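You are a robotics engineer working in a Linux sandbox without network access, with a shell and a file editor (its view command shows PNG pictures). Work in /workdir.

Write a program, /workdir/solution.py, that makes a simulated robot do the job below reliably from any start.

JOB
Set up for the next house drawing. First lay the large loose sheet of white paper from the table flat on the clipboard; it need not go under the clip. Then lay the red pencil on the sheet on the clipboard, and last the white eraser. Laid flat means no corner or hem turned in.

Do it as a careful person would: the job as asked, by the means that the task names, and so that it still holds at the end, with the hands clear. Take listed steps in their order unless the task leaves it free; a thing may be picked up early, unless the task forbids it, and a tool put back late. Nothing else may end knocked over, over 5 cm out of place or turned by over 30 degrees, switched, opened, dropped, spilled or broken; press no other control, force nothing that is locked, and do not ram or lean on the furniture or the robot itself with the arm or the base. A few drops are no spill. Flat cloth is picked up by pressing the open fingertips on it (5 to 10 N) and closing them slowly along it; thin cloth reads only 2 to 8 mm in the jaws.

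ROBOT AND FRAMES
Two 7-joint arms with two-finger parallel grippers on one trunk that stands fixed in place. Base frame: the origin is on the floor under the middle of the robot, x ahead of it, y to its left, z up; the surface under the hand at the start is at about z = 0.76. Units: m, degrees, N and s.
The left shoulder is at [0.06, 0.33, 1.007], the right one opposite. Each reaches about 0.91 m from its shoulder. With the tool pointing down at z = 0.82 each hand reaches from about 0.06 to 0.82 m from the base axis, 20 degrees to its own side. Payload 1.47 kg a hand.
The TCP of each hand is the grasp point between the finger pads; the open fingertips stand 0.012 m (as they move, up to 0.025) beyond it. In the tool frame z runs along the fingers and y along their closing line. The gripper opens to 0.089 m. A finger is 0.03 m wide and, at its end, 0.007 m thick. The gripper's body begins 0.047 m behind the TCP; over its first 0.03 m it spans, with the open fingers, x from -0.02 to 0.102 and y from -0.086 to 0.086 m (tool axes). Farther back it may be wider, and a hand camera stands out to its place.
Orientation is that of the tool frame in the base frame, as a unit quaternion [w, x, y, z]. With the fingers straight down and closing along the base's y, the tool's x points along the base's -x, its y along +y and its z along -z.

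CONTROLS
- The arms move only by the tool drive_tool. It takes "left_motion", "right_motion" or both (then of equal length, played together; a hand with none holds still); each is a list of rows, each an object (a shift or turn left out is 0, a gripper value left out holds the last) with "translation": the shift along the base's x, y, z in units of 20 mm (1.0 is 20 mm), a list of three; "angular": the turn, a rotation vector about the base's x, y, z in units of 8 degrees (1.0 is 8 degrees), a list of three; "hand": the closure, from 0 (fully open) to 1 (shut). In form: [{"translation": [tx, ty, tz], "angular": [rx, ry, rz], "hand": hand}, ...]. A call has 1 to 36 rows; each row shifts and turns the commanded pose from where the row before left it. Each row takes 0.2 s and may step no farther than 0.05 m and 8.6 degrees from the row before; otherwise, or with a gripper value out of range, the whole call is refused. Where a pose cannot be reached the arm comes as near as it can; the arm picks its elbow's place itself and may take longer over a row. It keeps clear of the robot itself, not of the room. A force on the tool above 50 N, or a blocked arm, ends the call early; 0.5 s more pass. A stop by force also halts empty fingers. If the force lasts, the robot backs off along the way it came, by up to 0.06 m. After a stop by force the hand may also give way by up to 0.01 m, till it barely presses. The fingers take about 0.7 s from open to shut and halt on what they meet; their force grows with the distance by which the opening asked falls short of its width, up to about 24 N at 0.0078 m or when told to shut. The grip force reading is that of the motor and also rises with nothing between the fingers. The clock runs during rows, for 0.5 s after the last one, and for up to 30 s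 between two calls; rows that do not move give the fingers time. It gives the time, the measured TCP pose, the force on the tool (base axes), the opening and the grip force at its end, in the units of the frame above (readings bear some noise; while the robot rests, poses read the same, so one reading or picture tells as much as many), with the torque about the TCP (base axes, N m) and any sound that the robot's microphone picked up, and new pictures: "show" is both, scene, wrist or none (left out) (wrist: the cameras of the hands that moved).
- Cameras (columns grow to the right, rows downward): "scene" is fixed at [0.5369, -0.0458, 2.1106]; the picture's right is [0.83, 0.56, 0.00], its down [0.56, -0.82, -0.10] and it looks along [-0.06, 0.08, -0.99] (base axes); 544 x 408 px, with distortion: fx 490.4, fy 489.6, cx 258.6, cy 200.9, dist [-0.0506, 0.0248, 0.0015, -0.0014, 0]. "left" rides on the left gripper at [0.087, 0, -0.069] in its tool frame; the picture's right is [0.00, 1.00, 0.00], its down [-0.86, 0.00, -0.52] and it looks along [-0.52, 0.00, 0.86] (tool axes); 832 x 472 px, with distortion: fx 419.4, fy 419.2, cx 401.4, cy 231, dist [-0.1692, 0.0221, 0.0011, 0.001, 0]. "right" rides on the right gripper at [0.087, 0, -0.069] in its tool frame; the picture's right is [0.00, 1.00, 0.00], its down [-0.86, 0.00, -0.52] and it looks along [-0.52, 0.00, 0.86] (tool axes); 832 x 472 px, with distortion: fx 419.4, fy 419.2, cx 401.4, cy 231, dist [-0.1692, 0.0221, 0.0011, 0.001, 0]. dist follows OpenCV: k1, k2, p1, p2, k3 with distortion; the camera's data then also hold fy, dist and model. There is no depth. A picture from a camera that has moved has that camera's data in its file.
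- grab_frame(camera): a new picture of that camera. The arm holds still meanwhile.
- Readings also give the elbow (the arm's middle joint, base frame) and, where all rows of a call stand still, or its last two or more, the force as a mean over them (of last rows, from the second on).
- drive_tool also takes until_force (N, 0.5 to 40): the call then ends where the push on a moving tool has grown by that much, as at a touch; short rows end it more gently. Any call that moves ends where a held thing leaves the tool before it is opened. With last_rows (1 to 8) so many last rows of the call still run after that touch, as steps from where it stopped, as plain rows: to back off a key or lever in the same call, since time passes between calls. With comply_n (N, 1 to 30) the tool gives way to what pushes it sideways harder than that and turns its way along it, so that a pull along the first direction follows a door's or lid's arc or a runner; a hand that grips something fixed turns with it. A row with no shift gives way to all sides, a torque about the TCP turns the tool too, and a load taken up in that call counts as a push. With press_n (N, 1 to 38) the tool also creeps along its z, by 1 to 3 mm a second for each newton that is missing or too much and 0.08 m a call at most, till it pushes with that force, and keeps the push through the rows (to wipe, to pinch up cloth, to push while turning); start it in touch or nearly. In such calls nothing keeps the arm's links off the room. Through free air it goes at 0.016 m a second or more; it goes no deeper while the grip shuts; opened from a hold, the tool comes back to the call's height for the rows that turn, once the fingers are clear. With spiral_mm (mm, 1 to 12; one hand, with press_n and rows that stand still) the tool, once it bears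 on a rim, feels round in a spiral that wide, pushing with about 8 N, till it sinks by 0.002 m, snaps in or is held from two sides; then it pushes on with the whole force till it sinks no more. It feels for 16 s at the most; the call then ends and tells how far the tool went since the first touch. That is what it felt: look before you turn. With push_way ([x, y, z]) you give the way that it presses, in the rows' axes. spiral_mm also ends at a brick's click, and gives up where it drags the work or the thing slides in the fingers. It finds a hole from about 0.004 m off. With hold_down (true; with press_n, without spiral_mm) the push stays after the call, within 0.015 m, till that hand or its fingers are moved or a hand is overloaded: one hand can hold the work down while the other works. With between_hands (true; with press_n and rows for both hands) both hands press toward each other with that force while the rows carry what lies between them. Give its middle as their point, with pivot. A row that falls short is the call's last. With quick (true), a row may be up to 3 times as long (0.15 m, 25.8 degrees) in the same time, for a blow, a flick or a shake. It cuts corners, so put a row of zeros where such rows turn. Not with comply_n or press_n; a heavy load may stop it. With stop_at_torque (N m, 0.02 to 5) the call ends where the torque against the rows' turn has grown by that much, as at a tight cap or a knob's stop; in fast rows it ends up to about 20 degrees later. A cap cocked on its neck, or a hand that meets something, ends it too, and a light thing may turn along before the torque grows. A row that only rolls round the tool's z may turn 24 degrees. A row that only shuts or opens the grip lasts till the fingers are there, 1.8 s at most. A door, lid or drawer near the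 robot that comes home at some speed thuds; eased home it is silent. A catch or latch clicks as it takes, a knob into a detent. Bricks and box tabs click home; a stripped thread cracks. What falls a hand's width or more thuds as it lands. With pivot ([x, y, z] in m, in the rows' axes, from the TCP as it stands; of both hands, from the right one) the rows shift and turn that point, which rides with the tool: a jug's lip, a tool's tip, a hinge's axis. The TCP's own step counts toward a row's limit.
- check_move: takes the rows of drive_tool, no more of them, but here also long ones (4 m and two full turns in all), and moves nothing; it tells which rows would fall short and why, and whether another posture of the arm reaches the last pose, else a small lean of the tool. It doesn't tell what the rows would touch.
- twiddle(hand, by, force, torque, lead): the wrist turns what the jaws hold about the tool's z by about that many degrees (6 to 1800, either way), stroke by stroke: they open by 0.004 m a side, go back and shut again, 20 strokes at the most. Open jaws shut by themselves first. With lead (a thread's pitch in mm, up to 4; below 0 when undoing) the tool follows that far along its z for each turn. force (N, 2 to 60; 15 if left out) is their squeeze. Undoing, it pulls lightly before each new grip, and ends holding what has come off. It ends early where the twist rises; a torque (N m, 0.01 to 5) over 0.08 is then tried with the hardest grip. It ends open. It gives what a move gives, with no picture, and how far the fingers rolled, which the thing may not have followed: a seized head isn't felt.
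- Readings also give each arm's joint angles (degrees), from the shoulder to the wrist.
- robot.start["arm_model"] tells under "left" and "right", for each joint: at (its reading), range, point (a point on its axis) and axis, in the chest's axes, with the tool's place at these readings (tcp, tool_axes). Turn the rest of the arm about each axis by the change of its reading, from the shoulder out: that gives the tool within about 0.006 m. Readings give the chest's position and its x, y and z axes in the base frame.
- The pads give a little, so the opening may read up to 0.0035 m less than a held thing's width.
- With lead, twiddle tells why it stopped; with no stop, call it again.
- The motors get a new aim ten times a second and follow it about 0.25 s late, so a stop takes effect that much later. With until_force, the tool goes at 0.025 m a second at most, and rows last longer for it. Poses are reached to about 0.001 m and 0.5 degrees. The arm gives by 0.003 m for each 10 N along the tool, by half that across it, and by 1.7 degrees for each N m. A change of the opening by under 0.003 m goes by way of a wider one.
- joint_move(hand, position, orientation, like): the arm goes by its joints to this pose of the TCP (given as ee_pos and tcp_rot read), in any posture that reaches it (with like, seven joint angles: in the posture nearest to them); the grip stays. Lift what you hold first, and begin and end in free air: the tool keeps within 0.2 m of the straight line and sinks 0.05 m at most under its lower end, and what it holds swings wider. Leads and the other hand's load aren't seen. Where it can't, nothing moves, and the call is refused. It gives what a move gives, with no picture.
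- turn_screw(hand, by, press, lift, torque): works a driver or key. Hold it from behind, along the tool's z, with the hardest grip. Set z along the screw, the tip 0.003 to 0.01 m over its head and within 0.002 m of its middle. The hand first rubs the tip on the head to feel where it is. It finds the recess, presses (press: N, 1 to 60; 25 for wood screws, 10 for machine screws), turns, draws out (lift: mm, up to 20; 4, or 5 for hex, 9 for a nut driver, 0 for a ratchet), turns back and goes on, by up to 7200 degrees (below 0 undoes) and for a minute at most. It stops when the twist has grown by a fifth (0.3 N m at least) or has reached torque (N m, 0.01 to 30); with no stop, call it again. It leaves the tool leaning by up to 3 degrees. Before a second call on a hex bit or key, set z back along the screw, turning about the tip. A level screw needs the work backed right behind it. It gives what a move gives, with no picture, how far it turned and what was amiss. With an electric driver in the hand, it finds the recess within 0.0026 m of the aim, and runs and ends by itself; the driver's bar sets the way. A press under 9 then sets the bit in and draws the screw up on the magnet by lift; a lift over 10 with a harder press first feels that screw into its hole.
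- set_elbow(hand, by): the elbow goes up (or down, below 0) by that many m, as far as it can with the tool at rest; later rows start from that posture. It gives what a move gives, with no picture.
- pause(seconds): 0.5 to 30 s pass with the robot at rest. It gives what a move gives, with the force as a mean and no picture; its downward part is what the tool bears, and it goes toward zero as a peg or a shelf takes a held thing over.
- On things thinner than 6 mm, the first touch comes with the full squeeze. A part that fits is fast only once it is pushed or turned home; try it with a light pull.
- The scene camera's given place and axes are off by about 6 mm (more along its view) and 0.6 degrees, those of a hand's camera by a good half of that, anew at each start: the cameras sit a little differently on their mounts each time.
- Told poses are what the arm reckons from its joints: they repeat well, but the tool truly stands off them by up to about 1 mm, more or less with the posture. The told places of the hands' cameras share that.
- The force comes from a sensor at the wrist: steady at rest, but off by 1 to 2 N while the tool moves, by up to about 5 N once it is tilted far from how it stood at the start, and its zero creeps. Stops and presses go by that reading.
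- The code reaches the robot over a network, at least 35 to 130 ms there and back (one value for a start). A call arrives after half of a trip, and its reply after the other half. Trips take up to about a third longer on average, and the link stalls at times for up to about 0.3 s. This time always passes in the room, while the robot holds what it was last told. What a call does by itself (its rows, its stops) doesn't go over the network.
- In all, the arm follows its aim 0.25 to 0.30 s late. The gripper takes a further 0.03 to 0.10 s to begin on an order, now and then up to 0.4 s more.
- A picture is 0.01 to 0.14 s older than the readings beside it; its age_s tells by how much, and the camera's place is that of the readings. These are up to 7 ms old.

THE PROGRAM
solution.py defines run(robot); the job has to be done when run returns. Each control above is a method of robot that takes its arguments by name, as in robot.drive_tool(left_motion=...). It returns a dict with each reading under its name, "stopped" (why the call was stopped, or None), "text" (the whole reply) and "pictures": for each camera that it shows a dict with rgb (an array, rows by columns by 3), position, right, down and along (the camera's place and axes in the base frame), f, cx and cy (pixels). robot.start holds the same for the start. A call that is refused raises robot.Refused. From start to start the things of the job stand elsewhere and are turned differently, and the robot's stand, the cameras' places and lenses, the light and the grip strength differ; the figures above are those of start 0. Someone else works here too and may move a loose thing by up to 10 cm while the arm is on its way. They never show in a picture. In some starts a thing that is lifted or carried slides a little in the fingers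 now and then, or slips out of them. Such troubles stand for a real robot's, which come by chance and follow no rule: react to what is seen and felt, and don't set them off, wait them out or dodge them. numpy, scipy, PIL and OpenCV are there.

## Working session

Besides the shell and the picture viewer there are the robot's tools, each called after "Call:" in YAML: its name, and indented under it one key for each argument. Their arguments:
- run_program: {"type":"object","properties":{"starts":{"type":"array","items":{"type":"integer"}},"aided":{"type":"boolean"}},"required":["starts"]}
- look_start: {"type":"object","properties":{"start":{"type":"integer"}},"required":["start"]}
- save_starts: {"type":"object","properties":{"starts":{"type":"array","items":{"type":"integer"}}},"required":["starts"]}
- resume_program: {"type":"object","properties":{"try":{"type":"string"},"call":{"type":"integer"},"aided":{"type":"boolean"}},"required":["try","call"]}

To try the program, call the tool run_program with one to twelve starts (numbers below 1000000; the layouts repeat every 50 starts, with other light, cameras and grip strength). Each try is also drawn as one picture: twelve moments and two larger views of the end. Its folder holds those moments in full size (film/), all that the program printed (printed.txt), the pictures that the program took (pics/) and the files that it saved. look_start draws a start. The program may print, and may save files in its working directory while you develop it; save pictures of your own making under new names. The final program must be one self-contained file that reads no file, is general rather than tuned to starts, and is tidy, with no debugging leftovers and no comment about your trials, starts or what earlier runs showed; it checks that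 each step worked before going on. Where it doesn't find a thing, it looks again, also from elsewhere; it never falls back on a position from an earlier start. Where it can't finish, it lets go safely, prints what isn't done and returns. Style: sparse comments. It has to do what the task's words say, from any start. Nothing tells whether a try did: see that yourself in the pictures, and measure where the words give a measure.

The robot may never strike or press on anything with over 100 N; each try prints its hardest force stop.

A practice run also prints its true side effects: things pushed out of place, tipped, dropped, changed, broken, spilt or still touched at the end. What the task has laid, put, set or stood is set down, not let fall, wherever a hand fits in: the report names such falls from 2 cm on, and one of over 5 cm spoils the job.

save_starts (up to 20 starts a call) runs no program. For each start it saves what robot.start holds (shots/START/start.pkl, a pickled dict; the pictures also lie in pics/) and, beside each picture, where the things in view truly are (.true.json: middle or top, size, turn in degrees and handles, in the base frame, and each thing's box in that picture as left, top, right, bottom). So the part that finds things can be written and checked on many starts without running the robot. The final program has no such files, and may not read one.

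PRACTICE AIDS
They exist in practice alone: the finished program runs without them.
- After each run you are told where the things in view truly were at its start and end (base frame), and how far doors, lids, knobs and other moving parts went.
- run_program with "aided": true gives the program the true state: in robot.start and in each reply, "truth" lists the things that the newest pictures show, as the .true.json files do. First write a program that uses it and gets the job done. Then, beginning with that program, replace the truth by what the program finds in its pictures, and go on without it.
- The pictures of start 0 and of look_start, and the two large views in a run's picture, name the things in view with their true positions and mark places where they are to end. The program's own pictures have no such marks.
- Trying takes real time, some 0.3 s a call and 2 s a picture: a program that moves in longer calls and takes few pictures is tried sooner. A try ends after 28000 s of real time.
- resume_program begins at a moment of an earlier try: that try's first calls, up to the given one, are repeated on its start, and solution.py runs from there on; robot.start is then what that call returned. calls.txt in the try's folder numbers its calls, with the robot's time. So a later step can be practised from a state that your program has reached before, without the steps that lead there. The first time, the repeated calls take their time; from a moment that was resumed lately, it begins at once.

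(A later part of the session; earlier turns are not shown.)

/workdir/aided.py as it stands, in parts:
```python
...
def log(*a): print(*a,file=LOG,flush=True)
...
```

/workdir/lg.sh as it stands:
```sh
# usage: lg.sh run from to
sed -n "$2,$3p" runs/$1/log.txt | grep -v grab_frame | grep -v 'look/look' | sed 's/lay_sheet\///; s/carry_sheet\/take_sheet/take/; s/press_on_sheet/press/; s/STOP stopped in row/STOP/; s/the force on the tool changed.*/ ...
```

```bash
cd /workdir && cat > t_reach.py <<'P'
import re,glob,numpy as np
rows=[]
for f in sorted(glob.glob('runs/0[23]*/log.txt')):
    best=None
    for l in open(f):
        if 'take_sheet' in l and ' l p[' in l and 'hover' not in l and 'J[' in l:
            p=np.array(eval(re.search(r'p(\[.*?\])',l).group(1))); J=eval(re.search(r'J(\[.*?\])',l).group(1))
            if p[2]<0.82 and (best is None or J[3]<best[1][3]): best=(p,J)
    if best: rows.append((np.linalg.norm(best[0][:2]-[0.06,0.33]),best[1][3],best[0].round(3).tolist(),f.split('/')[1]))
rows.sort()
for r in rows[::6]+rows[-14:]: print('%.3f'%r[0],*r[1:])
P
python3 t_reach.py; sh lg.sh 039_start43 14 75 170; ls shots | tr '\n' ' '
```

```text
0.593 128 [0.415, -0.144, 0.801] 030_start17
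0.606 124 [0.429, -0.15, 0.801] 030_start13
0.631 124 [0.421, -0.188, 0.801] 033_start109
0.638 121 [0.411, -0.204, 0.801] 029_start21
0.650 105 [0.444, -0.194, 0.801] 033_start101
0.660 113 [0.432, -0.215, 0.801] 029_start28
0.681 107 [0.499, -0.191, 0.801] 030_start11
0.722 99 [0.413, -0.3, 0.801] 037_start89
0.770 79 [0.527, -0.282, 0.801] 031_start53
0.681 107 [0.499, -0.191, 0.801] 030_start11
0.681 106 [0.422, -0.247, 0.801] 030_start16
0.687 109 [0.401, -0.267, 0.801] 030_start15
0.689 103 [0.427, -0.253, 0.801] 033_start116
0.696 104 [0.43, -0.259, 0.802] 037_start82
0.720 102 [0.415, -0.297, 0.8] 032_start74
0.722 99 [0.413, -0.3, 0.801] 037_start89
0.729 97 [0.428, -0.299, 0.802] 029_start24
0.730 81 [0.538, -0.221, 0.801] 033_start106
0.736 94 [0.442, -0.299, 0.802] 036_start39
0.745 76 [0.542, -0.237, 0.8] 029_start6
0.764 68 [0.562, -0.245, 0.801] 037_start56
0.770 79 [0.527, -0.282, 0.801] 031_start53
0.831 1 [0.63, -0.274, 0.805] 039_start41
   ?  clipboard [0.425 0.02 ] 350.8 s0.86 err [-5. -3.] -1.2
13 26.0 locate/look/hover r p[0.4583, -0.2474, 1.1076] F[-0.4, 0.1, -0.8] g0.0888 ez1.27 j7 -146.9 J[115, -29, -82, 88]   
   ?  sheet [ 0.476 -0.245] 89.3 s0.79 err [-4. -4.] 0.1
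15 30.0 ready_sheet/press/reach l p[0.4252, 0.0692, 0.9115] F[0.2, 0.5, 0.2] g0.0888 ez1.30 j7 -124.6 J[93, 0, -58, 126]   
16 31.4 ready_sheet/press/reach l p[0.4255, 0.0705, 0.8287] F[0.3, 0.2, 0.1] g0.0888 ez1.28 j7 -138.2 J[91, 15, -56, 131]   
17 34.2 ready_sheet/press/touch l p[0.4252, 0.0694, 0.7891] F[0.3, 0.2, -0.1] g0.0888 ez1.27 j7 -144.4 J[86, 21, -50, 131]   
18 35.9 ready_sheet/press/touch l p[0.4261, 0.0698, 0.7753] F[0.2, 0.5, 0.9] g0.0888 ez1.26 j7 -146.1 J[84, 23, -47, 131] STOP 6 (left: force
19 36.9 ready_sheet/press l p[0.4258, 0.0699, 0.7751] F[0.1, -0.4, 4.4] g0.0888 ez1.26 j7 -146.2 J[84, 23, -47, 131]   
20 40.7 ready_sheet/press/reach r p[0.4758, -0.2431, 0.9098] F[-0.1, 0.0, 0.1] g0.0888 ez1.30 j7 -74.4 J[84, -13, -70, 131]   
21 41.9 ready_sheet/press/reach r p[0.476, -0.2457, 0.8306] F[0.2, 0.0, -0.1] g0.0888 ez1.29 j7 -100.5 J[81, 12, -70, 136]   
22 44.7 ready_sheet/press/touch r p[0.4761, -0.2456, 0.7902] F[-0.2, -0.1, 0.1] g0.0888 ez1.27 j7 -108.1 J[71, 19, -58, 136]   
23 46.6 ready_sheet/press/touch r p[0.4759, -0.2452, 0.7736] F[-0.2, -0.1, 0.6] g0.0888 ez1.27 j7 -110.8 J[67, 22, -54, 136] STOP 7 (right: force
24 47.6 ready_sheet/press r p[0.4767, -0.2449, 0.7731] F[-2.0, -0.2, 7.5] g0.0891 ez1.27 j7 -110.9 J[67, 22, -53, 136]   
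25 49.8 ready_sheet/glide r p[0.4278, -0.2945, 0.7735] F[0.8, 1.2, 5.3] g0.0891 ez1.29 j7 -109.7 J[73, 11, -64, 149]   
      >> sheet [0.432, -0.29, 0.76]  0.761 1.0
26 51.5 ready_sheet/rise l p[0.4258, 0.0705, 0.909] F[0.1, 0.5, 0.0] g0.0888 ez1.30 j7 -124.1 J[94, 0, -59, 127]   
27 53.4 ready_sheet/watch/hover l p[0.4075, 0.0048, 1.1082] F[0.1, 1.6, 0.8] g0.0888 ez1.27 j7 -152.7 J[81, 21, -58, 75]   
   ?  sheet_is_at True
29 56.9 ready_sheet/glide r p[0.4262, -0.2944, 0.7735] F[-0.1, 0.2, 1.8] g0.0888 ez1.29 j7 -176.8 J[26, 4, -20, 150]   
      >> sheet [0.422, -0.29, 0.76]  0.761 1.0
30 58.6 ready_sheet/rise r p[0.4261, -0.2948, 0.9089] F[0.3, -0.3, 0.0] g0.0888 ez1.30 j7 -168.9 J[25, -16, -18, 143]   
   ?  clipboard [0.425 0.02 ] 350.7 s1.00 err [-5. -2.] -1.3
32 62.1 locate/look/hover r p[0.4081, -0.2955, 1.107] F[-0.3, 0.1, -0.8] g0.0888 ez1.30 j7 -172.1 J[25, -9, -19, 101]   
   ?  sheet [ 0.417 -0.293] 170.4 s1.00 err [-4. -3.] 0.1
34 63.6 take/watch/hover l p[0.3693, 0.0164, 1.1067] F[-0.8, 1.0, 1.0] g0.0888 ez1.29 j7 -146.1 J[92, 9, -59, 86]   
35 67.0 take/press/reach r p[0.3799, -0.3315, 0.9095] F[-0.5, 0.1, -0.1] g0.0888 ez1.29 j7 -77.2 J[8, -25, -8, 151]   
36 68.0 take/press/reach r p[0.38, -0.3315, 0.8308] F[-0.1, 0.4, 0.5] g0.0888 ez1.30 j7 -77.6 J[8, -15, -9, 157]   
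37 70.8 take/press/touch r p[0.3802, -0.3322, 0.791] F[0.1, 0.2, 0.2] g0.0888 ez1.30 j7 -78.7 J[8, -7, -9, 159]   
38 72.7 take/press/touch r p[0.3805, -0.3321, 0.7735] F[0.0, -0.2, 1.1] g0.0888 ez1.30 j7 -79.6 J[9, -3, -9, 159] STOP 7 (right: force
39 73.7 take/press r p[0.3807, -0.3322, 0.7733] F[-0.7, -0.2, 5.9] g0.0888 ez1.30 j7 -79.8 J[9, -3, -9, 159]   
   ?  sheet_is_at True
   ?  edge_offset 0.0010 slope 2.41
42 75.7 take/bow_sheet r p[0.3808, -0.3323, 0.7769] F[-0.8, 0.2, 5.9] g0.0801 ez1.30 j7 -79.1 J[9, -4, -9, 159]   
   ?  edge_offset -0.0060 slope 2.41
44 77.0 take l p[0.3843, -0.0306, 1.0484] F[0.9, 2.1, -1.6] g0.0633 ez1.30 j7 -151.5 J[91, 4, -55, 102] STOP 4 (right: the held thing left the tool; the commanded pose is
45 78.4 take r p[0.3806, -0.3319, 0.7743] F[-0.4, 0.2, 3.2] g0.0873 ez1.30 j7 -79.4 J[9, -3, -9, 159]   
46 80.2 take r p[0.3744, -0.3616, 0.9588] F[-0.1, 0.2, 0.1] g0.0867 ez1.28 j7 -80.7 J[6, -31, -10, 146]   
47 81.3 locate/look/hover l p[0.4052, 0.0175, 1.1088] F[0.3, 1.1, 0.7] g0.0888 ez1.28 j7 -152.0 J[80, 17, -55, 78]   
   ?  clipboard [0.425 0.02 ] 350.7 s1.00 err [-5. -2.] -1.3
49 86.1 locate/look/hover r p[0.3997, -0.2924, 1.107] F[-0.1, 0.0, -0.6] g0.0867 ez1.30 j7 -171.4 J[28, -11, -20, 103]   
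   ?  sheet [ 0.421 -0.292] 170.7 s1.00 err [-4. -3.] 0.0
51 87.6 take/watch/hover l p[0.3734, 0.0169, 1.1075] F[-0.3, 1.0, 0.9] g0.0888 ez1.29 j7 -146.0 J[87, 9, -54, 85]   
52 91.2 take/press/reach r p[0.3843, -0.3321, 0.9094] F[-0.1, 0.1, 0.6] g0.0867 ez1.29 j7 -77.0 J[9, -24, -9, 150]   
53 92.2 take/press/reach r p[0.3841, -0.332, 0.8306] F[0.2, -0.1, 0.5] g0.0867 ez1.30 j7 -77.2 J[9, -14, -10, 156]   
54 95.0 take/press/touch r p[0.384, -0.3318, 0.7905] F[-0.2, 0.2, 0.3] g0.0867 ez1.30 j7 -78.3 J[10, -6, -11, 158]   
55 96.9 take/press/touch r p[0.3848, -0.3318, 0.7742] F[0.1, 0.0, 1.2] g0.0867 ez1.30 j7 -79.1 J[10, -2, -11, 158] STOP 7 (right: force
56 97.9 take/press r p[0.3843, -0.3316, 0.7738] F[-0.4, -0.4, 4.9] g0.0873 ez1.30 j7 -79.2 J[10, -2, -11, 158]   
   ?  sheet_is_at True
   ?  edge_offset 0.0010 slope 2.41
59 99.2 take/bow_sheet r p[0.385, -0.3317, 0.7775] F[0.3, -0.8, 6.2] g0.078 ez1.30 j7 -79.5 J[10, -3, -11, 158]   
      >> sheet [0.425, -0.289, 0.763]  0.777 1.0
0 1 10 11 12 13 14 15 16 17 18 19 2 20 21 22 23 24 25 26 27 28 29 3 4 5 6 7 8 9 
```

```bash
cd /workdir && ls runs/038_start43/pics | grep png | tr '\n' ' '; sed -n 34,80p runs/038_start43/calls.txt | tr '\n' ';'; cat last.py; cat kink.py | head -30
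```

```text
000_left.png 000_right.png 000_scene.png 002_right.png 004_right.png 007_left.png 009_left.png 011_left.png 014_left.png 016_right.png 035_left.png 039_left.png 041_right.png 050_left.png 051_left.png 053_left.png 070_left.png 072_right.png 082_left.png 083_left.png 085_left.png 107_left.png 108_left.png 110_left.png 113_left.png 130_left.png 132_left.png 133_left.png 135_left.png 137_left.png 141_left.png 153_left.png 154_left.png 161_left.png 176_left.png 177_left.png 180_left.png 182_left.png 184_left.png 34 69.1 s drive_tool;35 72.5 s drive_tool;36 73.7 s drive_tool;37 76.5 s drive_tool;38 78.4 s drive_tool;39 79.4 s drive_tool;40 79.4 s grab_frame;41 79.5 s grab_frame;42 80.7 s drive_tool;43 80.8 s grab_frame;44 84.9 s drive_tool;45 87.5 s drive_tool;46 89.5 s drive_tool;47 91.1 s drive_tool;48 92.5 s drive_tool;49 93.3 s drive_tool;50 95.5 s drive_tool;51 97.1 s drive_tool;52 98.5 s drive_tool;53 99.9 s drive_tool;54 101.3 s drive_tool;55 103.3 s drive_tool;56 103.3 s grab_frame;57 108.7 s drive_tool;58 108.7 s grab_frame;59 111.4 s drive_tool;60 114.8 s drive_tool;61 116.0 s drive_tool;62 118.8 s drive_tool;63 120.6 s drive_tool;64 121.6 s drive_tool;65 121.7 s grab_frame;66 121.8 s grab_frame;67 123.2 s drive_tool;68 123.2 s grab_frame;69 125.3 s drive_tool;70 128.0 s drive_tool;71 128.8 s drive_tool;72 130.0 s drive_tool;73 131.6 s drive_tool;74 133.0 s drive_tool;75 133.8 s drive_tool;76 136.6 s drive_tool;77 138.2 s drive_tool;78 141.6 s drive_tool;79 142.8 s drive_tool;80 146.3 s drive_tool;import sys,glob,cv2,numpy as np
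ims=[]
for d in sorted(glob.glob(f'runs/{sys.argv[1]}_*')):
    f=sorted(glob.glob(d+'/pics/*_left.png'))[-1]
    im=cv2.imread(f)[20:440,170:660].copy()
    cv2.putText(im,d[9:],(5,20),0,0.7,(0,255,255),2); ims.append(im)
while len(ims)%3: ims.append(np.zeros_like(ims[0]))
cv2.imwrite('v/last.png',np.vstack([np.hstack(ims[i:i+3]) for i in range(0,len(ims),3)]))
import glob,re,json,numpy as np,aided as A, main as M
for d in sorted(glob.glob('runs/03[0-9]_*')):
    try: L=open(d+'/log.txt').read().splitlines()
    except: continue
    e=[];last=None
    for l in L:
        m=re.search(r'\?  sheet \[.*?\] (\S+) .* err \[\s*(\S+?)\.\s+(\S+?)\.\]',l)
        if m: err=(int(m[2]),int(m[3])); e=[]
        m=re.search(r'edge_offset (\S+)',l)
        if m: e.append(float(m[1]))
        if re.search(r'take_sheet l p.* g0\.001',l): last=(err,e[0],len(e)-1)
    t={}
    for f in sorted(glob.glob(d+'/truth_*.json')): t.update(A.T(json.load(open(f))))
    z=np.sort(np.array(t['scrap paper sheet']['own_corners'])[:,2])
    if last: print(d[5:].ljust(14),'right err y',last[0][1],'flat',round(last[1]*1000),'mean err',last[0][1]+round(last[1]*500),'bows',last[2],np.round((z-0.763)*1000))
```

```bash
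cd /workdir && python3 - <<'P'
import cv2,numpy as np
d='runs/038_start43/pics/'
fs=['041_right','051_left','053_left','072_right','083_left','085_left','108_left','110_left']
ims=[]
for f in fs:
    im=cv2.imread(d+f+'.png'); im=cv2.resize(im,None,fx=0.9,fy=0.9)
    cv2.putText(im,f,(5,20),0,0.7,(0,255,255),2); ims.append(im)
cv2.imwrite('v/a.png',np.vstack([np.hstack(ims[i:i+2]) for i in range(0,8,2)]))
P
```

```text
(no output)
```

View /workdir/v/a.png

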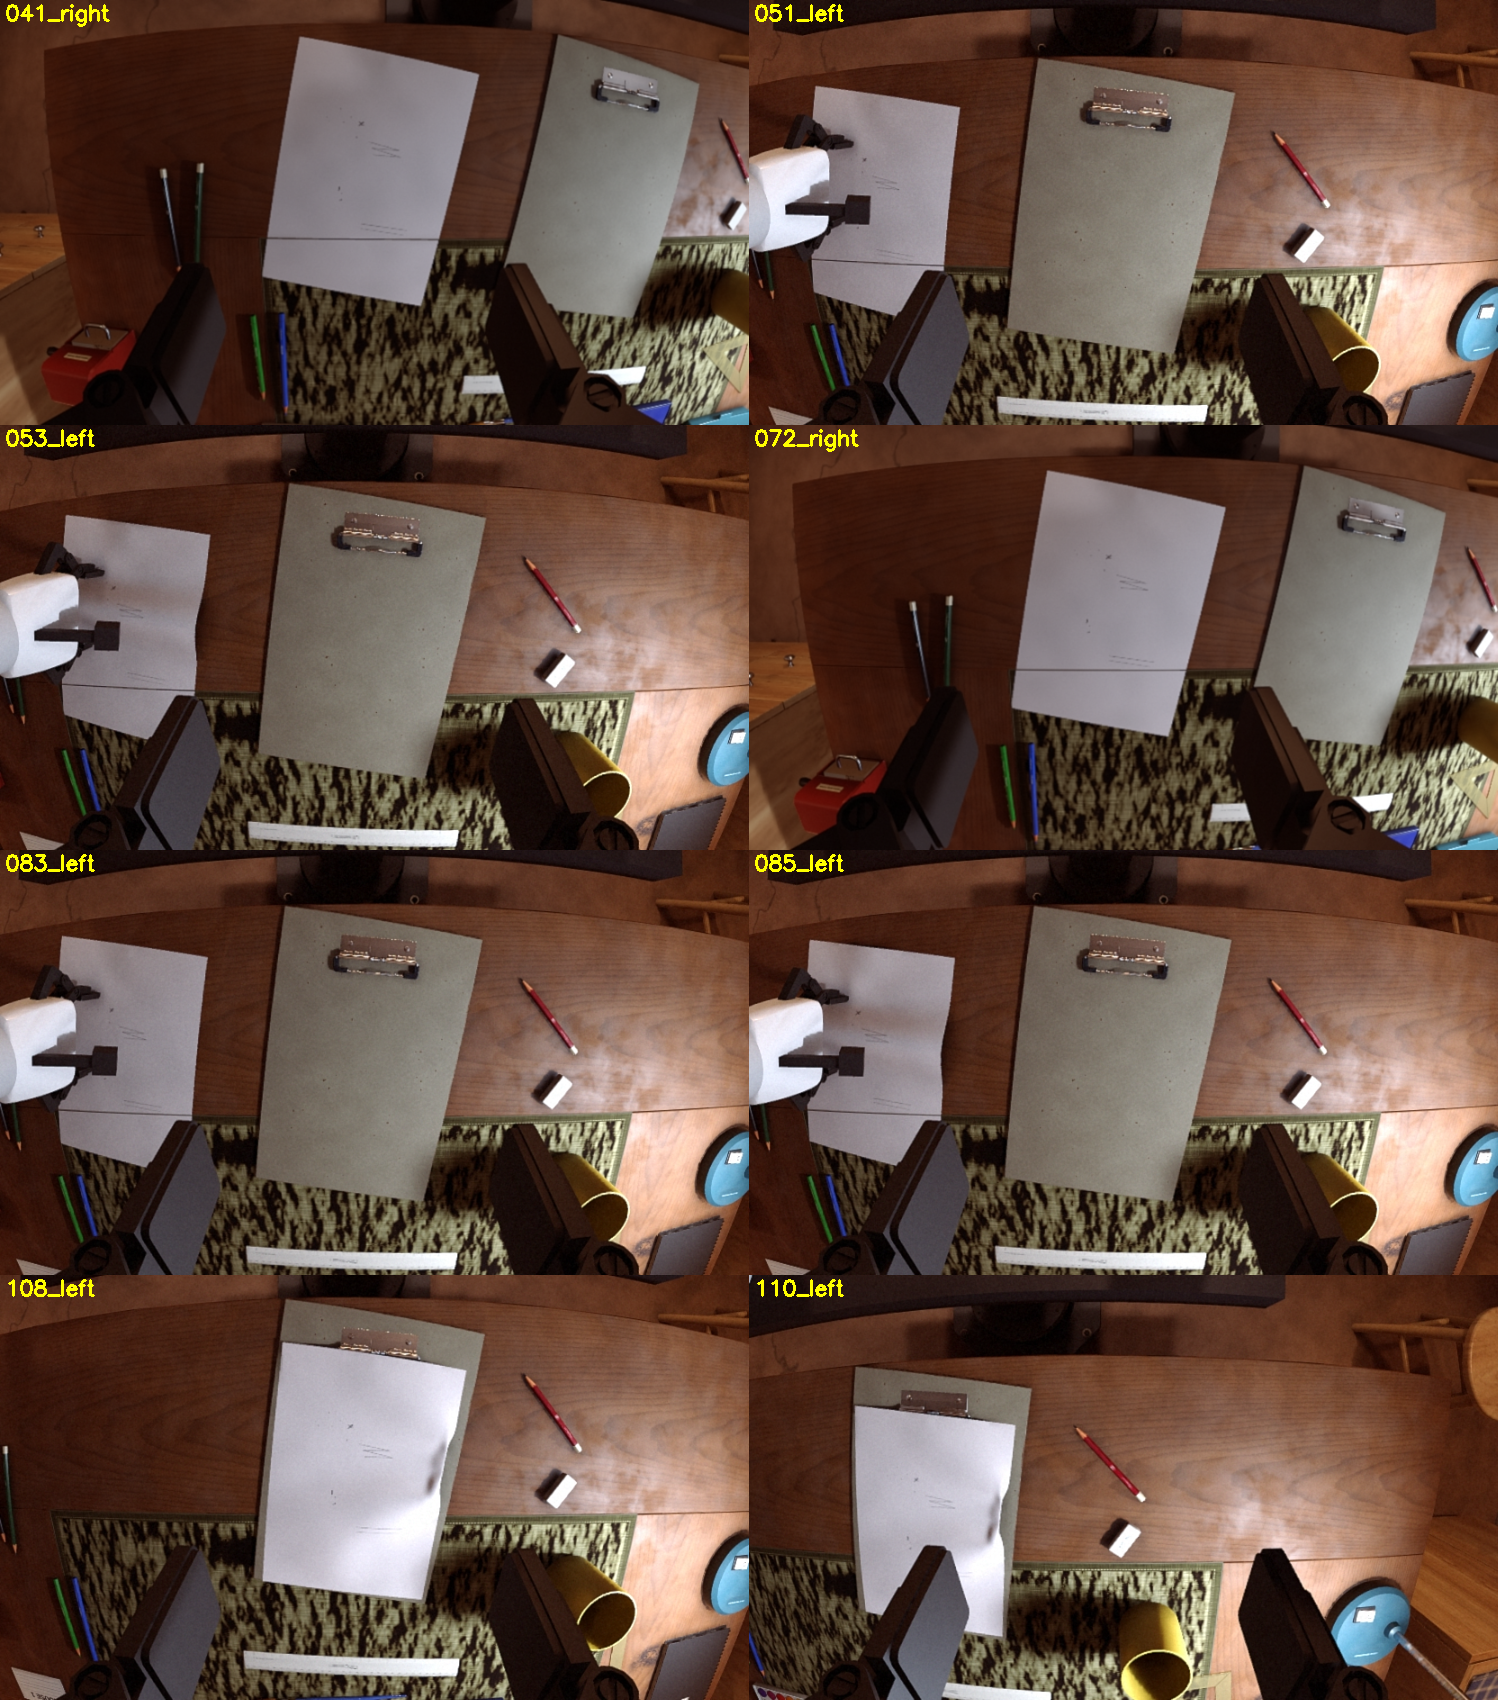

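```bash
cd /workdir && sh lg.sh 039_start43 75 100 170; python3 - <<'P'
import cv2,numpy as np,glob
ims=[]
for d in ['039_start43','038_start43','038_start40','038_start42','038_start44','037_start126','037_start35','037_start56','037_start82','037_start85','037_start89','036_start39']:
    f=sorted(glob.glob(f'runs/{d}/pics/*_left.png'))[-1]
    im=cv2.imread(f)[20:440,170:660].copy()
    cv2.putText(im,d,(5,20),0,0.7,(0,255,255),2); ims.append(im)
cv2.imwrite('v/a.png',np.vstack([np.hstack(ims[i:i+4]) for i in range(0,12,4)]))
P
```

```text
      >> sheet [0.425, -0.289, 0.763]  0.777 1.0
   ?  edge_offset -0.0060 slope 2.41
61 104.1 take l p[0.4136, -0.149, 0.9194] F[1.2, 1.1, 0.4] g0.0453 ez1.21 j7 -157.5 J[-23, 44, 74, 123]   
62 105.8 take/reach l p[0.41, -0.1673, 0.8044] F[0.6, 1.2, 0.3] g0.0453 ez1.13 j7 -155.1 J[-11, 59, 60, 121]   
63 107.0 take/reach l p[0.4089, -0.1787, 0.802] F[0.6, 1.1, 0.4] g0.0453 ez1.13 j7 -154.3 J[-9, 59, 59, 119]   
64 108.6 take/reach l p[0.406, -0.1955, 0.8009] F[0.8, 1.0, 0.5] g0.0453 ez1.13 j7 -153.2 J[-5, 60, 58, 116]   
65 110.0 take r p[0.3841, -0.3313, 0.7737] F[0.1, -0.1, 0.5] g0.0888 ez1.30 j7 -79.6 J[10, -2, -11, 158]   
66 110.8 take l p[0.4058, -0.1958, 0.8021] F[0.6, 0.8, 0.4] g0.0453 ez1.13 j7 -153.1 J[-5, 60, 58, 117]   
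67 113.0 take l p[0.4082, -0.1824, 0.791] F[0.4, -1.8, 0.4] g0.0015 ez1.12 j7 -154.2 J[-7, 61, 58, 118]   
      >> sheet [0.425, -0.289, 0.767]  0.792 1.0
68 114.6 take r p[0.3781, -0.3623, 0.9582] F[0.0, 0.0, 0.5] g0.0888 ez1.29 j7 -80.6 J[7, -30, -11, 145]   
69 118.0 carry_sheet/park_right r p[0.3794, -0.3627, 1.0612] F[0.1, 0.1, 0.5] g0.0888 ez1.27 j7 -169.7 J[30, -36, -26, 129]   
70 119.2 carry_sheet l p[0.4079, -0.1807, 0.8264] F[0.7, 1.0, 0.3] g0.0015 ez1.15 j7 -151.3 J[-10, 56, 62, 119]   
      >> sheet [0.427, -0.276, 0.777]  0.828 0.95
71 122.6 carry_sheet l p[0.4305, 0.0865, 0.8266] F[0.6, 0.9, 0.4] g0.0015 ez1.11 j7 -159.6 J[-67, 67, 76, 141]   
      >> sheet [0.451, -0.009, 0.779]  0.829 0.95
72 124.2 carry_sheet l p[0.4339, 0.1274, 0.7958] F[0.4, 1.1, 0.6] g0.0015 ez1.07 j7 -161.1 J[-73, 73, 72, 139]   
      >> sheet [0.452, 0.023, 0.768]  0.795 1.0
73 125.6 carry_sheet l p[0.4329, 0.1211, 0.8027] F[0.7, 1.1, 0.3] g0.0195 ez1.08 j7 -159.9 J[-72, 73, 73, 140]   
      >> sheet [0.452, 0.019, 0.769]  0.799 1.0
74 127.0 carry_sheet l p[0.4376, 0.1506, 0.8075] F[0.9, 0.9, 0.8] g0.0195 ez1.08 j7 -163.0 J[-77, 73, 75, 139]   
      >> sheet [0.452, 0.019, 0.764]  0.771 1.0
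75 128.4 carry_sheet/rise l p[0.4373, 0.1513, 0.9197] F[0.7, 0.9, 0.5] g0.0195 ez1.10 j7 -156.3 J[-83, 71, 94, 138]   
76 130.4 locate/look/hover l p[0.407, 0.0195, 1.1083] F[0.8, 1.6, 0.1] g0.0888 ez1.25 j7 -121.0 J[-21, 31, 82, 78]   
```

View /workdir/v/a.png

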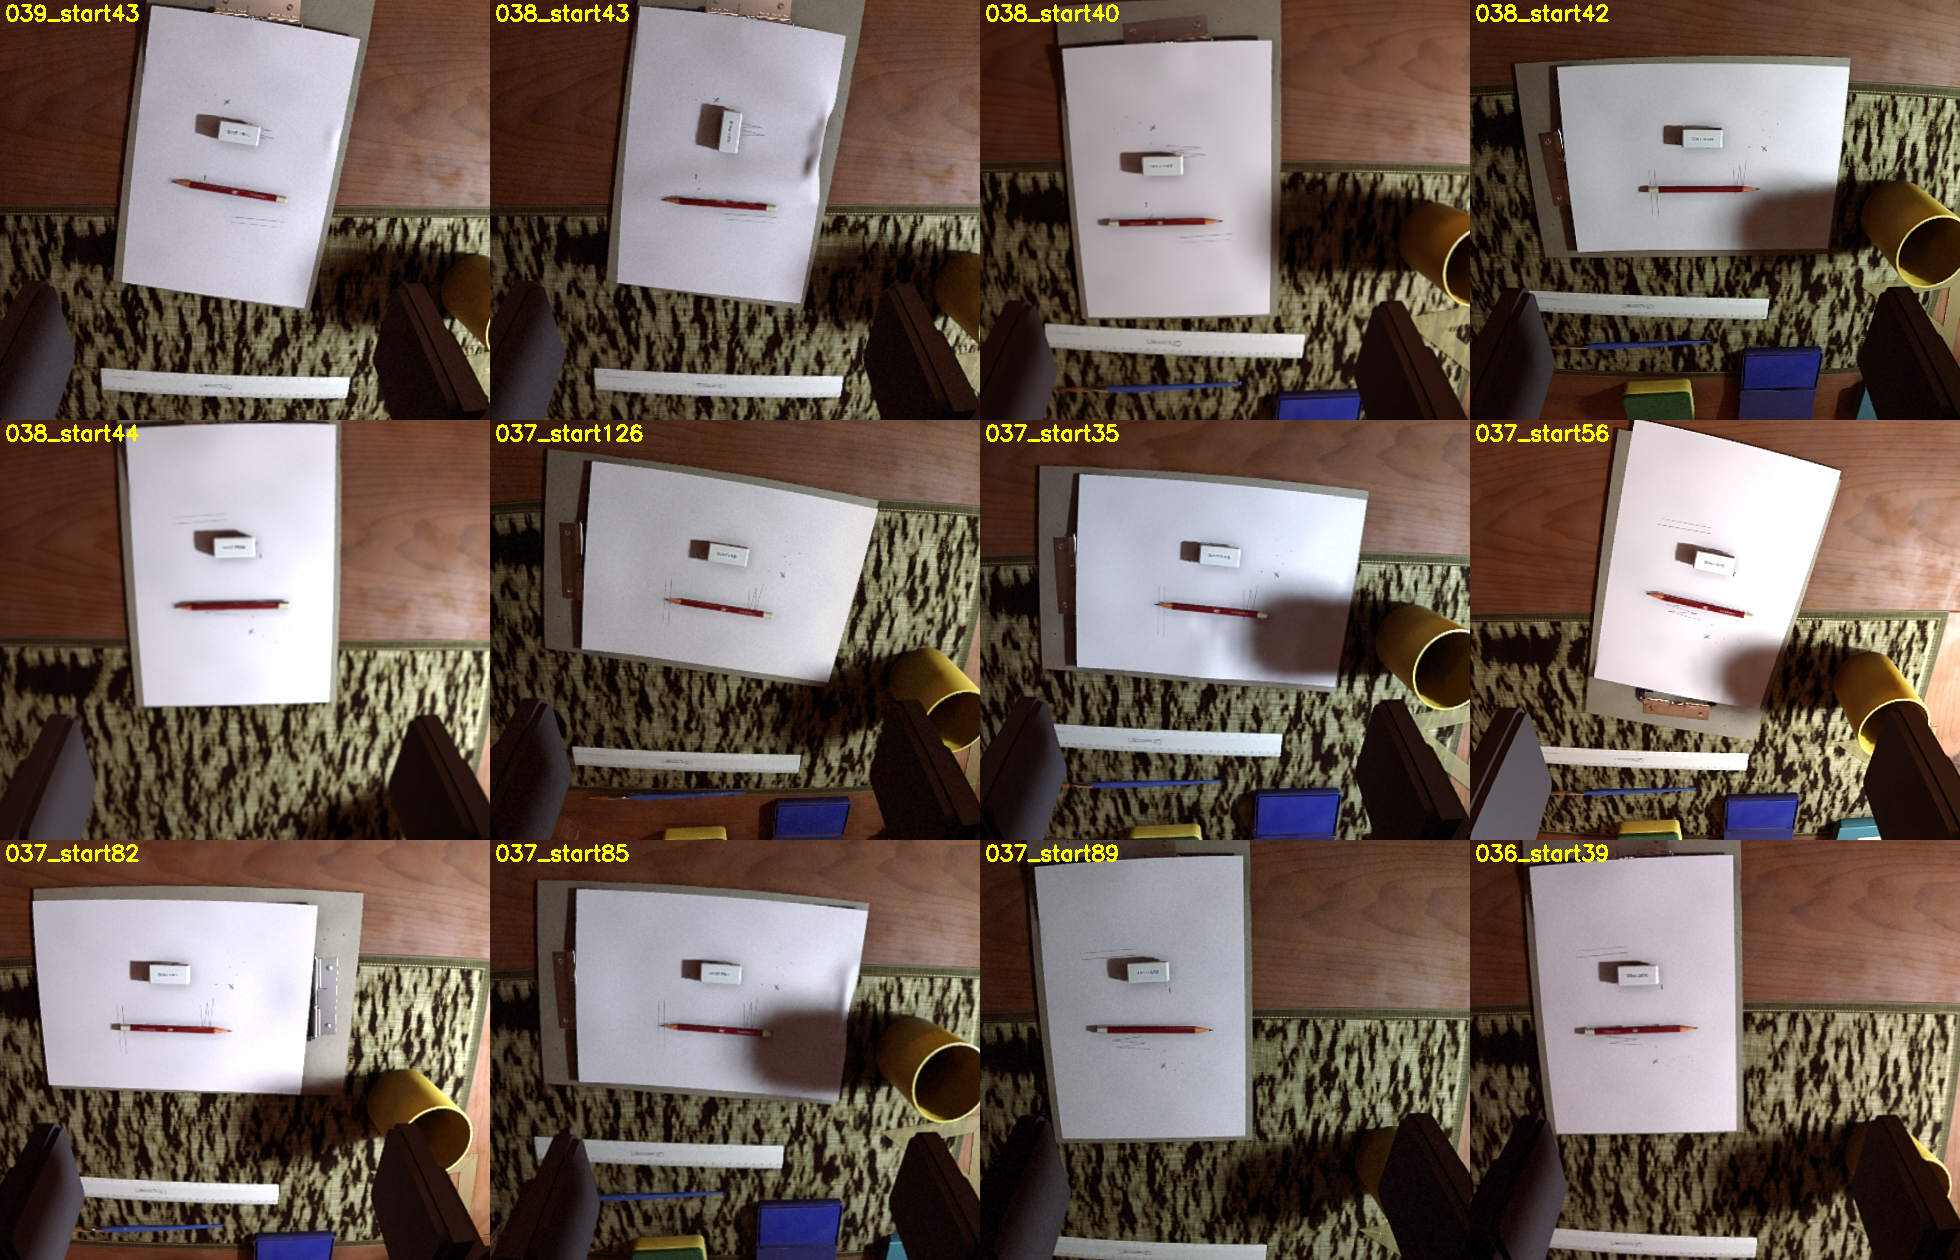

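```bash
cd /workdir && cat > solution.py <<'P'
def run(robot):
    s=robot.start
    print({k:s[k] for k in s if k.endswith(('ee_pos','gap','_force')) })
    for c in ('left','right','scene'):
        r=robot.grab_frame(camera=c)
    for o in r.get('truth') or []:
        if 'sheet' in o['name']: print(o)
P
```

```text
(no output)
```

Call:
resume_program:
  try: "038_start43"
  call: 73
  aided: true

```text
start 43: the program ran to its end; ended at 132 s after 3 calls; force stops 0; side effects: scrap sheet is still touched; picture: runs/040_start43/film.png
truly, at the start (base frame, m): scrap paper sheet middle [0.48, -0.241, 0.76], its own corners [[0.373, -0.388, 0.76], [0.583, -0.391, 0.76], [0.587, -0.094, 0.76], [0.377, -0.091, 0.76]], 100% lying open; clipboard top [0.453, 0.016, 0.763], turned -8.0 degrees; two B pencil middle [0.365, 0.252, 0.764], turned -137.0 degrees; eraser middle [0.46, 0.271, 0.766], turned 145.0 degrees; pencil pot middle [0.592, 0.307, 0.81], turned -90.0 degrees; clipboard middle [0.43, 0.023, 0.764], turned -8.0 degrees; wire clip middle [0.317, 0.041, 0.766], turned to -0.8 degrees (shut -1.0, open 75.0); lamp head middle [0.6, 0.614, 1.061], turned to 0.0 degrees (shut -25.0, open 20.0)
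truly, at the end (base frame, m): scrap paper sheet middle [0.421, -0.289, 0.766], its own corners [[0.544, -0.419, 0.761], [0.582, -0.213, 0.775], [0.301, -0.16, 0.76], [0.261, -0.365, 0.76]], 98% lying open; eraser middle [0.46, 0.271, 0.766], turned 145.0 degrees; hard pencil middle [0.485, -0.5, 0.764], turned -8.0 degrees; clipboard middle [0.43, 0.023, 0.764], turned -8.0 degrees; soft pencil middle [0.48, -0.535, 0.764], turned 3.0 degrees; wire clip middle [0.317, 0.041, 0.765], turned to -0.8 degrees (shut -1.0, open 75.0); colour pencil middle [0.685, -0.4, 0.764], turned -2.0 degrees; colour pencil middle [0.675, -0.435, 0.764], turned 1.0 degrees; long ruler middle [0.723, 0.01, 0.761], turned 88.0 degrees; art brush middle [0.785, -0.02, 0.765], turned -87.0 degrees; shavings drawer middle [0.666, -0.665, 0.781], slid to 0.0 (shut 0.0, open 0.05); paint box middle [0.826, -0.36, 0.766], turned -90.0 degrees
truly, parts that move: wire clip turns from -1 (shut) to 75 (open) degrees: -0.8 at the start, -0.8 to -0.8 on the way, -0.8 at the end; lamp head turns from -25 (shut) to 20 (open) degrees: 0 at the start, 0 to 0 on the way, 0 at the end; shavings drawer slides from 0 (shut) to 50 (open) mm: 0 at the start, 0 to 0 on the way, 0 at the end
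{'left_ee_pos': [0.4064, -0.1945, 0.8017], 'left_force': [0.8, 1.7, 0.5], 'left_finger_gap': 0.0453, 'left_gripper_force': 0.2, 'right_ee_pos': [0.3804, -0.33, 0.7775], 'right_force': [0.4, 0.4, 3.8], 'right_finger_gap': 0.0783, 'right_gripper_force': 1.8}
{'name': 'scrap paper sheet', 'centre': [0.421, -0.289, 0.766], 'corners': [[0.582, -0.213, 0.775], [0.301, -0.16, 0.76], [0.261, -0.365, 0.76], [0.544, -0.419, 0.761]], 'top_z': 0.787, 'own_corners': [[0.544, -0.419, 0.761], [0.582, -0.213, 0.775], [0.301, -0.16, 0.76], [0.261, -0.365, 0.76]], 'lies_open': 0.98}
```

Call:
resume_program:
  try: "038_start43"
  call: 76
  aided: true

```text
start 43: the program ran to its end; ended at 137 s after 3 calls; force stops 0; side effects: scrap sheet is still touched; picture: runs/041_start43/film.png
truly, at the start (base frame, m): scrap paper sheet middle [0.48, -0.241, 0.76], its own corners [[0.373, -0.388, 0.76], [0.583, -0.391, 0.76], [0.587, -0.094, 0.76], [0.377, -0.091, 0.76]], 100% lying open; clipboard top [0.453, 0.016, 0.763], turned -8.0 degrees; two B pencil middle [0.365, 0.252, 0.764], turned -137.0 degrees; eraser middle [0.46, 0.271, 0.766], turned 145.0 degrees; pencil pot middle [0.592, 0.307, 0.81], turned -90.0 degrees; clipboard middle [0.43, 0.023, 0.764], turned -8.0 degrees; wire clip middle [0.317, 0.041, 0.766], turned to -0.8 degrees (shut -1.0, open 75.0); lamp head middle [0.6, 0.614, 1.061], turned to 0.0 degrees (shut -25.0, open 20.0)
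truly, at the end (base frame, m): scrap paper sheet middle [0.422, -0.287, 0.768], its own corners [[0.547, -0.417, 0.772], [0.583, -0.211, 0.785], [0.302, -0.157, 0.763], [0.259, -0.362, 0.76]], 99% lying open; eraser middle [0.46, 0.271, 0.766], turned 145.0 degrees; hard pencil middle [0.485, -0.5, 0.764], turned -8.0 degrees; clipboard middle [0.43, 0.023, 0.764], turned -8.0 degrees; soft pencil middle [0.48, -0.535, 0.764], turned 3.0 degrees; colour pencil middle [0.685, -0.4, 0.764], turned -2.0 degrees; colour pencil middle [0.675, -0.435, 0.764], turned 1.0 degrees; long ruler middle [0.723, 0.01, 0.761], turned 88.0 degrees; art brush middle [0.785, -0.02, 0.765], turned -87.0 degrees; shavings drawer middle [0.666, -0.665, 0.781], slid to 0.0 (shut 0.0, open 0.05); paint box middle [0.826, -0.36, 0.766], turned -90.0 degrees
truly, parts that move: wire clip turns from -1 (shut) to 75 (open) degrees: -0.8 at the start, -0.8 to -0.8 on the way, -0.8 at the end; lamp head turns from -25 (shut) to 20 (open) degrees: 0 at the start, 0 to 0 on the way, 0 at the end; shavings drawer slides from 0 (shut) to 50 (open) mm: 0 at the start, 0 to 0 on the way, 0 at the end
{'left_ee_pos': [0.4083, -0.181, 0.7919], 'left_force': [0.0, -1.6, 0.7], 'left_finger_gap': 0.0015, 'left_gripper_force': 25.3, 'right_ee_pos': [0.381, -0.3287, 0.7736], 'right_force': [0.5, 2.5, 3.4], 'right_finger_gap': 0.0888, 'right_gripper_force': 0.8}
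{'name': 'scrap paper sheet', 'centre': [0.422, -0.287, 0.768], 'corners': [[0.583, -0.211, 0.785], [0.302, -0.157, 0.763], [0.259, -0.362, 0.76], [0.547, -0.417, 0.772]], 'top_z': 0.788, 'own_corners': [[0.547, -0.417, 0.772], [0.583, -0.211, 0.785], [0.302, -0.157, 0.763], [0.259, -0.362, 0.76]], 'lies_open': 0.99}
```

```bash
cd /workdir && ls runs/040_start43/pics runs/041_start43/pics && python3 - <<'P'
import cv2,numpy as np,glob
rows=[]
for d in ['040_start43','041_start43']:
    ims=[]
    for c in ('left','right'):
        f=sorted(glob.glob(f'runs/{d}/pics/*_{c}.png'))[-1]
        im=cv2.imread(f); cv2.putText(im,d+c,(5,20),0,0.7,(0,255,255),2); ims.append(im)
    rows.append(np.hstack(ims))
cv2.imwrite('v/a.png',np.vstack(rows))
P
```

```text
runs/040_start43/pics:
093_left.json
093_left.png
094_right.json
094_right.png
095_scene.json
095_scene.png

runs/041_start43/pics:
097_left.json
097_left.png
098_right.json
098_right.png
099_scene.json
099_scene.png
```

View /workdir/v/a.png

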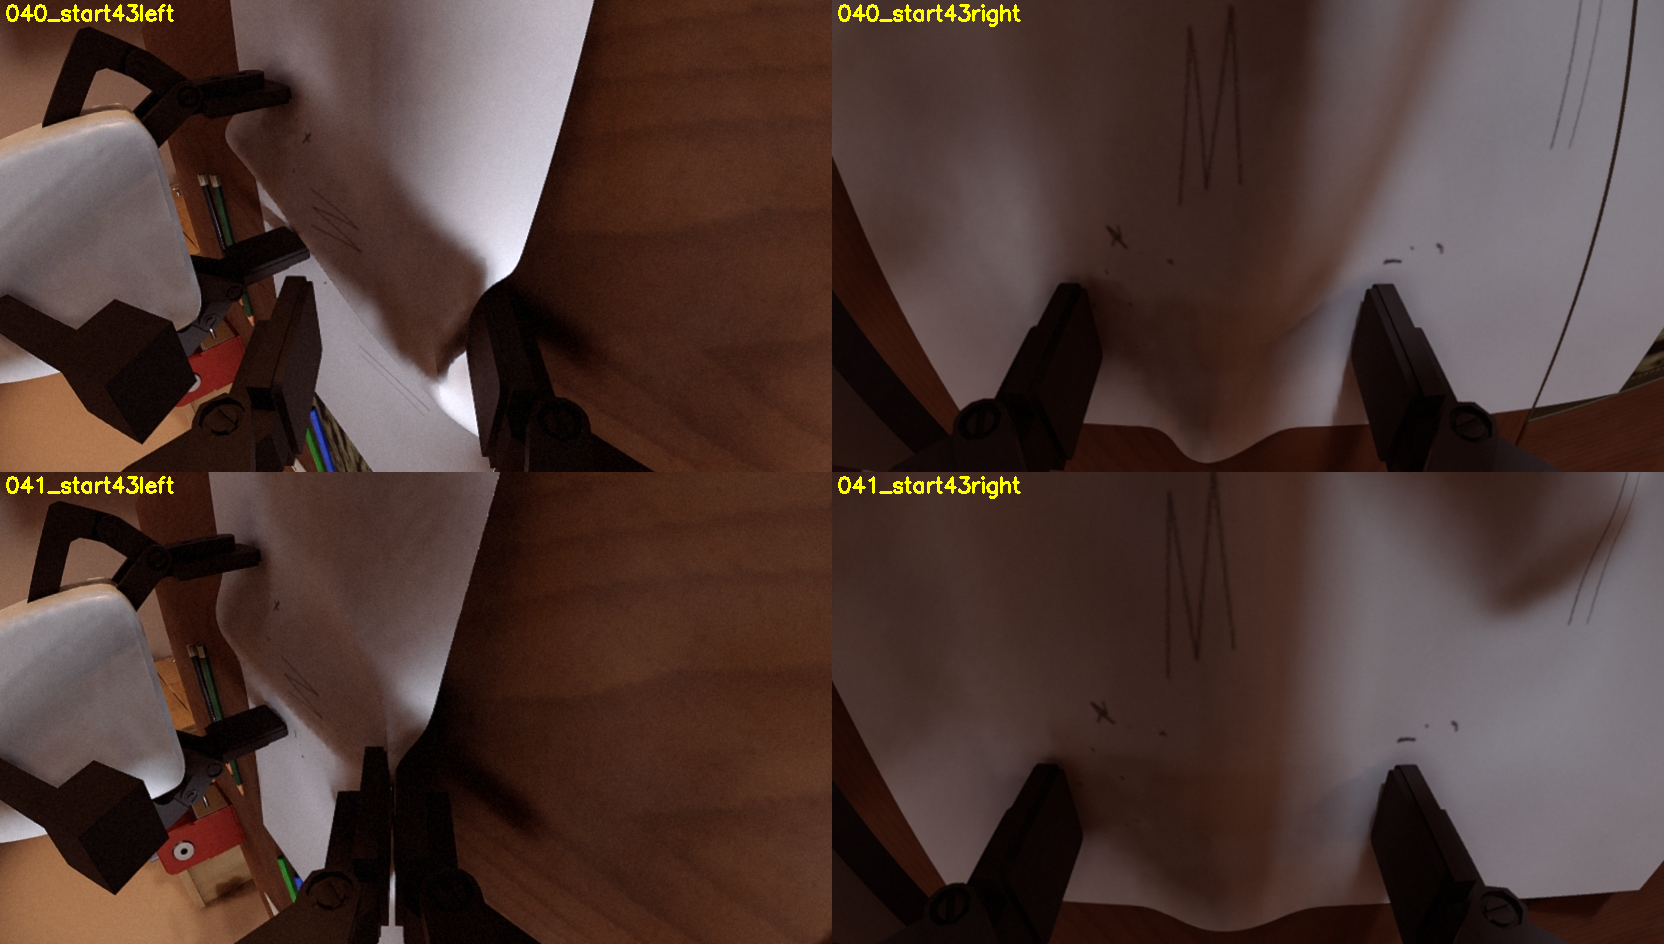

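Call:
resume_program:
  try: "038_start43"
  call: 71
  aided: true

```text
start 43: the program ran to its end; ended at 129 s after 3 calls; force stops 0; side effects: scrap sheet is still touched; picture: runs/042_start43/film.png
truly, at the start (base frame, m): scrap paper sheet middle [0.48, -0.241, 0.76], its own corners [[0.373, -0.388, 0.76], [0.583, -0.391, 0.76], [0.587, -0.094, 0.76], [0.377, -0.091, 0.76]], 100% lying open; clipboard top [0.453, 0.016, 0.763], turned -8.0 degrees; two B pencil middle [0.365, 0.252, 0.764], turned -137.0 degrees; eraser middle [0.46, 0.271, 0.766], turned 145.0 degrees; pencil pot middle [0.592, 0.307, 0.81], turned -90.0 degrees; clipboard middle [0.43, 0.023, 0.764], turned -8.0 degrees; wire clip middle [0.317, 0.041, 0.766], turned to -0.8 degrees (shut -1.0, open 75.0); lamp head middle [0.6, 0.614, 1.061], turned to 0.0 degrees (shut -25.0, open 20.0)
truly, at the end (base frame, m): scrap paper sheet middle [0.421, -0.289, 0.763], its own corners [[0.543, -0.421, 0.76], [0.586, -0.216, 0.76], [0.296, -0.159, 0.76], [0.261, -0.366, 0.76]], 100% lying open; two B pencil middle [0.365, 0.252, 0.764], turned -137.0 degrees; eraser middle [0.46, 0.271, 0.766], turned 145.0 degrees; clipboard middle [0.43, 0.023, 0.764], turned -8.0 degrees; hard pencil middle [0.485, -0.5, 0.764], turned -8.0 degrees; soft pencil middle [0.48, -0.535, 0.764], turned 3.0 degrees; wire clip middle [0.317, 0.041, 0.765], turned to -0.8 degrees (shut -1.0, open 75.0); colour pencil middle [0.685, -0.4, 0.764], turned -2.0 degrees; colour pencil middle [0.675, -0.435, 0.764], turned 1.0 degrees; long ruler middle [0.723, 0.01, 0.761], turned 88.0 degrees; art brush middle [0.785, -0.02, 0.765], turned -87.0 degrees; shavings drawer middle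 [0.666, -0.665, 0.781], slid to 0.0 (shut 0.0, open 0.05); paint box middle [0.826, -0.36, 0.766], turned -90.0 degrees
truly, parts that move: wire clip turns from -1 (shut) to 75 (open) degrees: -0.8 at the start, -0.8 to -0.8 on the way, -0.8 at the end; lamp head turns from -25 (shut) to 20 (open) degrees: 0 at the start, 0 to 0 on the way, 0 at the end; shavings drawer slides from 0 (shut) to 50 (open) mm: 0 at the start, 0 to 0 on the way, 0 at the end
{'left_ee_pos': [0.4127, -0.1654, 0.8052], 'left_force': [0.8, 1.2, 0.6], 'left_finger_gap': 0.0453, 'left_gripper_force': 0.0, 'right_ee_pos': [0.3804, -0.3298, 0.7775], 'right_force': [0.3, 0.6, 3.7], 'right_finger_gap': 0.0783, 'right_gripper_force': 1.8}
{'name': 'scrap paper sheet', 'centre': [0.421, -0.289, 0.763], 'corners': [[0.586, -0.216, 0.76], [0.296, -0.159, 0.76], [0.261, -0.366, 0.76], [0.543, -0.421, 0.76]], 'top_z': 0.779, 'own_corners': [[0.543, -0.421, 0.76], [0.586, -0.216, 0.76], [0.296, -0.159, 0.76], [0.261, -0.366, 0.76]], 'lies_open': 1.0}
```

Call:
resume_program:
  try: "038_start43"
  call: 72
  aided: true

```text
start 43: the program ran to its end; ended at 130 s after 3 calls; force stops 0; side effects: scrap sheet is still touched; picture: runs/043_start43/film.png
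truly, at the start (base frame, m): scrap paper sheet middle [0.48, -0.241, 0.76], its own corners [[0.373, -0.388, 0.76], [0.583, -0.391, 0.76], [0.587, -0.094, 0.76], [0.377, -0.091, 0.76]], 100% lying open; clipboard top [0.453, 0.016, 0.763], turned -8.0 degrees; two B pencil middle [0.365, 0.252, 0.764], turned -137.0 degrees; eraser middle [0.46, 0.271, 0.766], turned 145.0 degrees; pencil pot middle [0.592, 0.307, 0.81], turned -90.0 degrees; clipboard middle [0.43, 0.023, 0.764], turned -8.0 degrees; wire clip middle [0.317, 0.041, 0.766], turned to -0.8 degrees (shut -1.0, open 75.0); lamp head middle [0.6, 0.614, 1.061], turned to 0.0 degrees (shut -25.0, open 20.0)
truly, at the end (base frame, m): scrap paper sheet middle [0.421, -0.289, 0.763], its own corners [[0.543, -0.42, 0.76], [0.585, -0.215, 0.76], [0.297, -0.159, 0.76], [0.261, -0.366, 0.76]], 100% lying open; eraser middle [0.46, 0.271, 0.766], turned 145.0 degrees; hard pencil middle [0.485, -0.5, 0.764], turned -8.0 degrees; clipboard middle [0.43, 0.023, 0.764], turned -8.0 degrees; soft pencil middle [0.48, -0.535, 0.764], turned 3.0 degrees; wire clip middle [0.317, 0.041, 0.765], turned to -0.8 degrees (shut -1.0, open 75.0); colour pencil middle [0.685, -0.4, 0.764], turned -2.0 degrees; colour pencil middle [0.675, -0.435, 0.764], turned 1.0 degrees; long ruler middle [0.723, 0.01, 0.761], turned 88.0 degrees; art brush middle [0.785, -0.02, 0.765], turned -87.0 degrees; shavings drawer middle [0.666, -0.665, 0.781], slid to 0.0 (shut 0.0, open 0.05); paint box middle [0.826, -0.36, 0.766], turned -90.0 degrees
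truly, parts that move: wire clip turns from -1 (shut) to 75 (open) degrees: -0.8 at the start, -0.8 to -0.8 on the way, -0.8 at the end; lamp head turns from -25 (shut) to 20 (open) degrees: 0 at the start, 0 to 0 on the way, 0 at the end; shavings drawer slides from 0 (shut) to 50 (open) mm: 0 at the start, 0 to 0 on the way, 0 at the end
{'left_ee_pos': [0.4088, -0.1773, 0.8006], 'left_force': [0.5, 1.2, 0.2], 'left_finger_gap': 0.0453, 'left_gripper_force': 0.1, 'right_ee_pos': [0.3804, -0.3299, 0.7775], 'right_force': [0.3, 0.6, 3.9], 'right_finger_gap': 0.0783, 'right_gripper_force': 1.8}
{'name': 'scrap paper sheet', 'centre': [0.421, -0.289, 0.763], 'corners': [[0.585, -0.215, 0.76], [0.297, -0.159, 0.76], [0.261, -0.366, 0.76], [0.543, -0.42, 0.76]], 'top_z': 0.778, 'own_corners': [[0.543, -0.42, 0.76], [0.585, -0.215, 0.76], [0.297, -0.159, 0.76], [0.261, -0.366, 0.76]], 'lies_open': 1.0}
```

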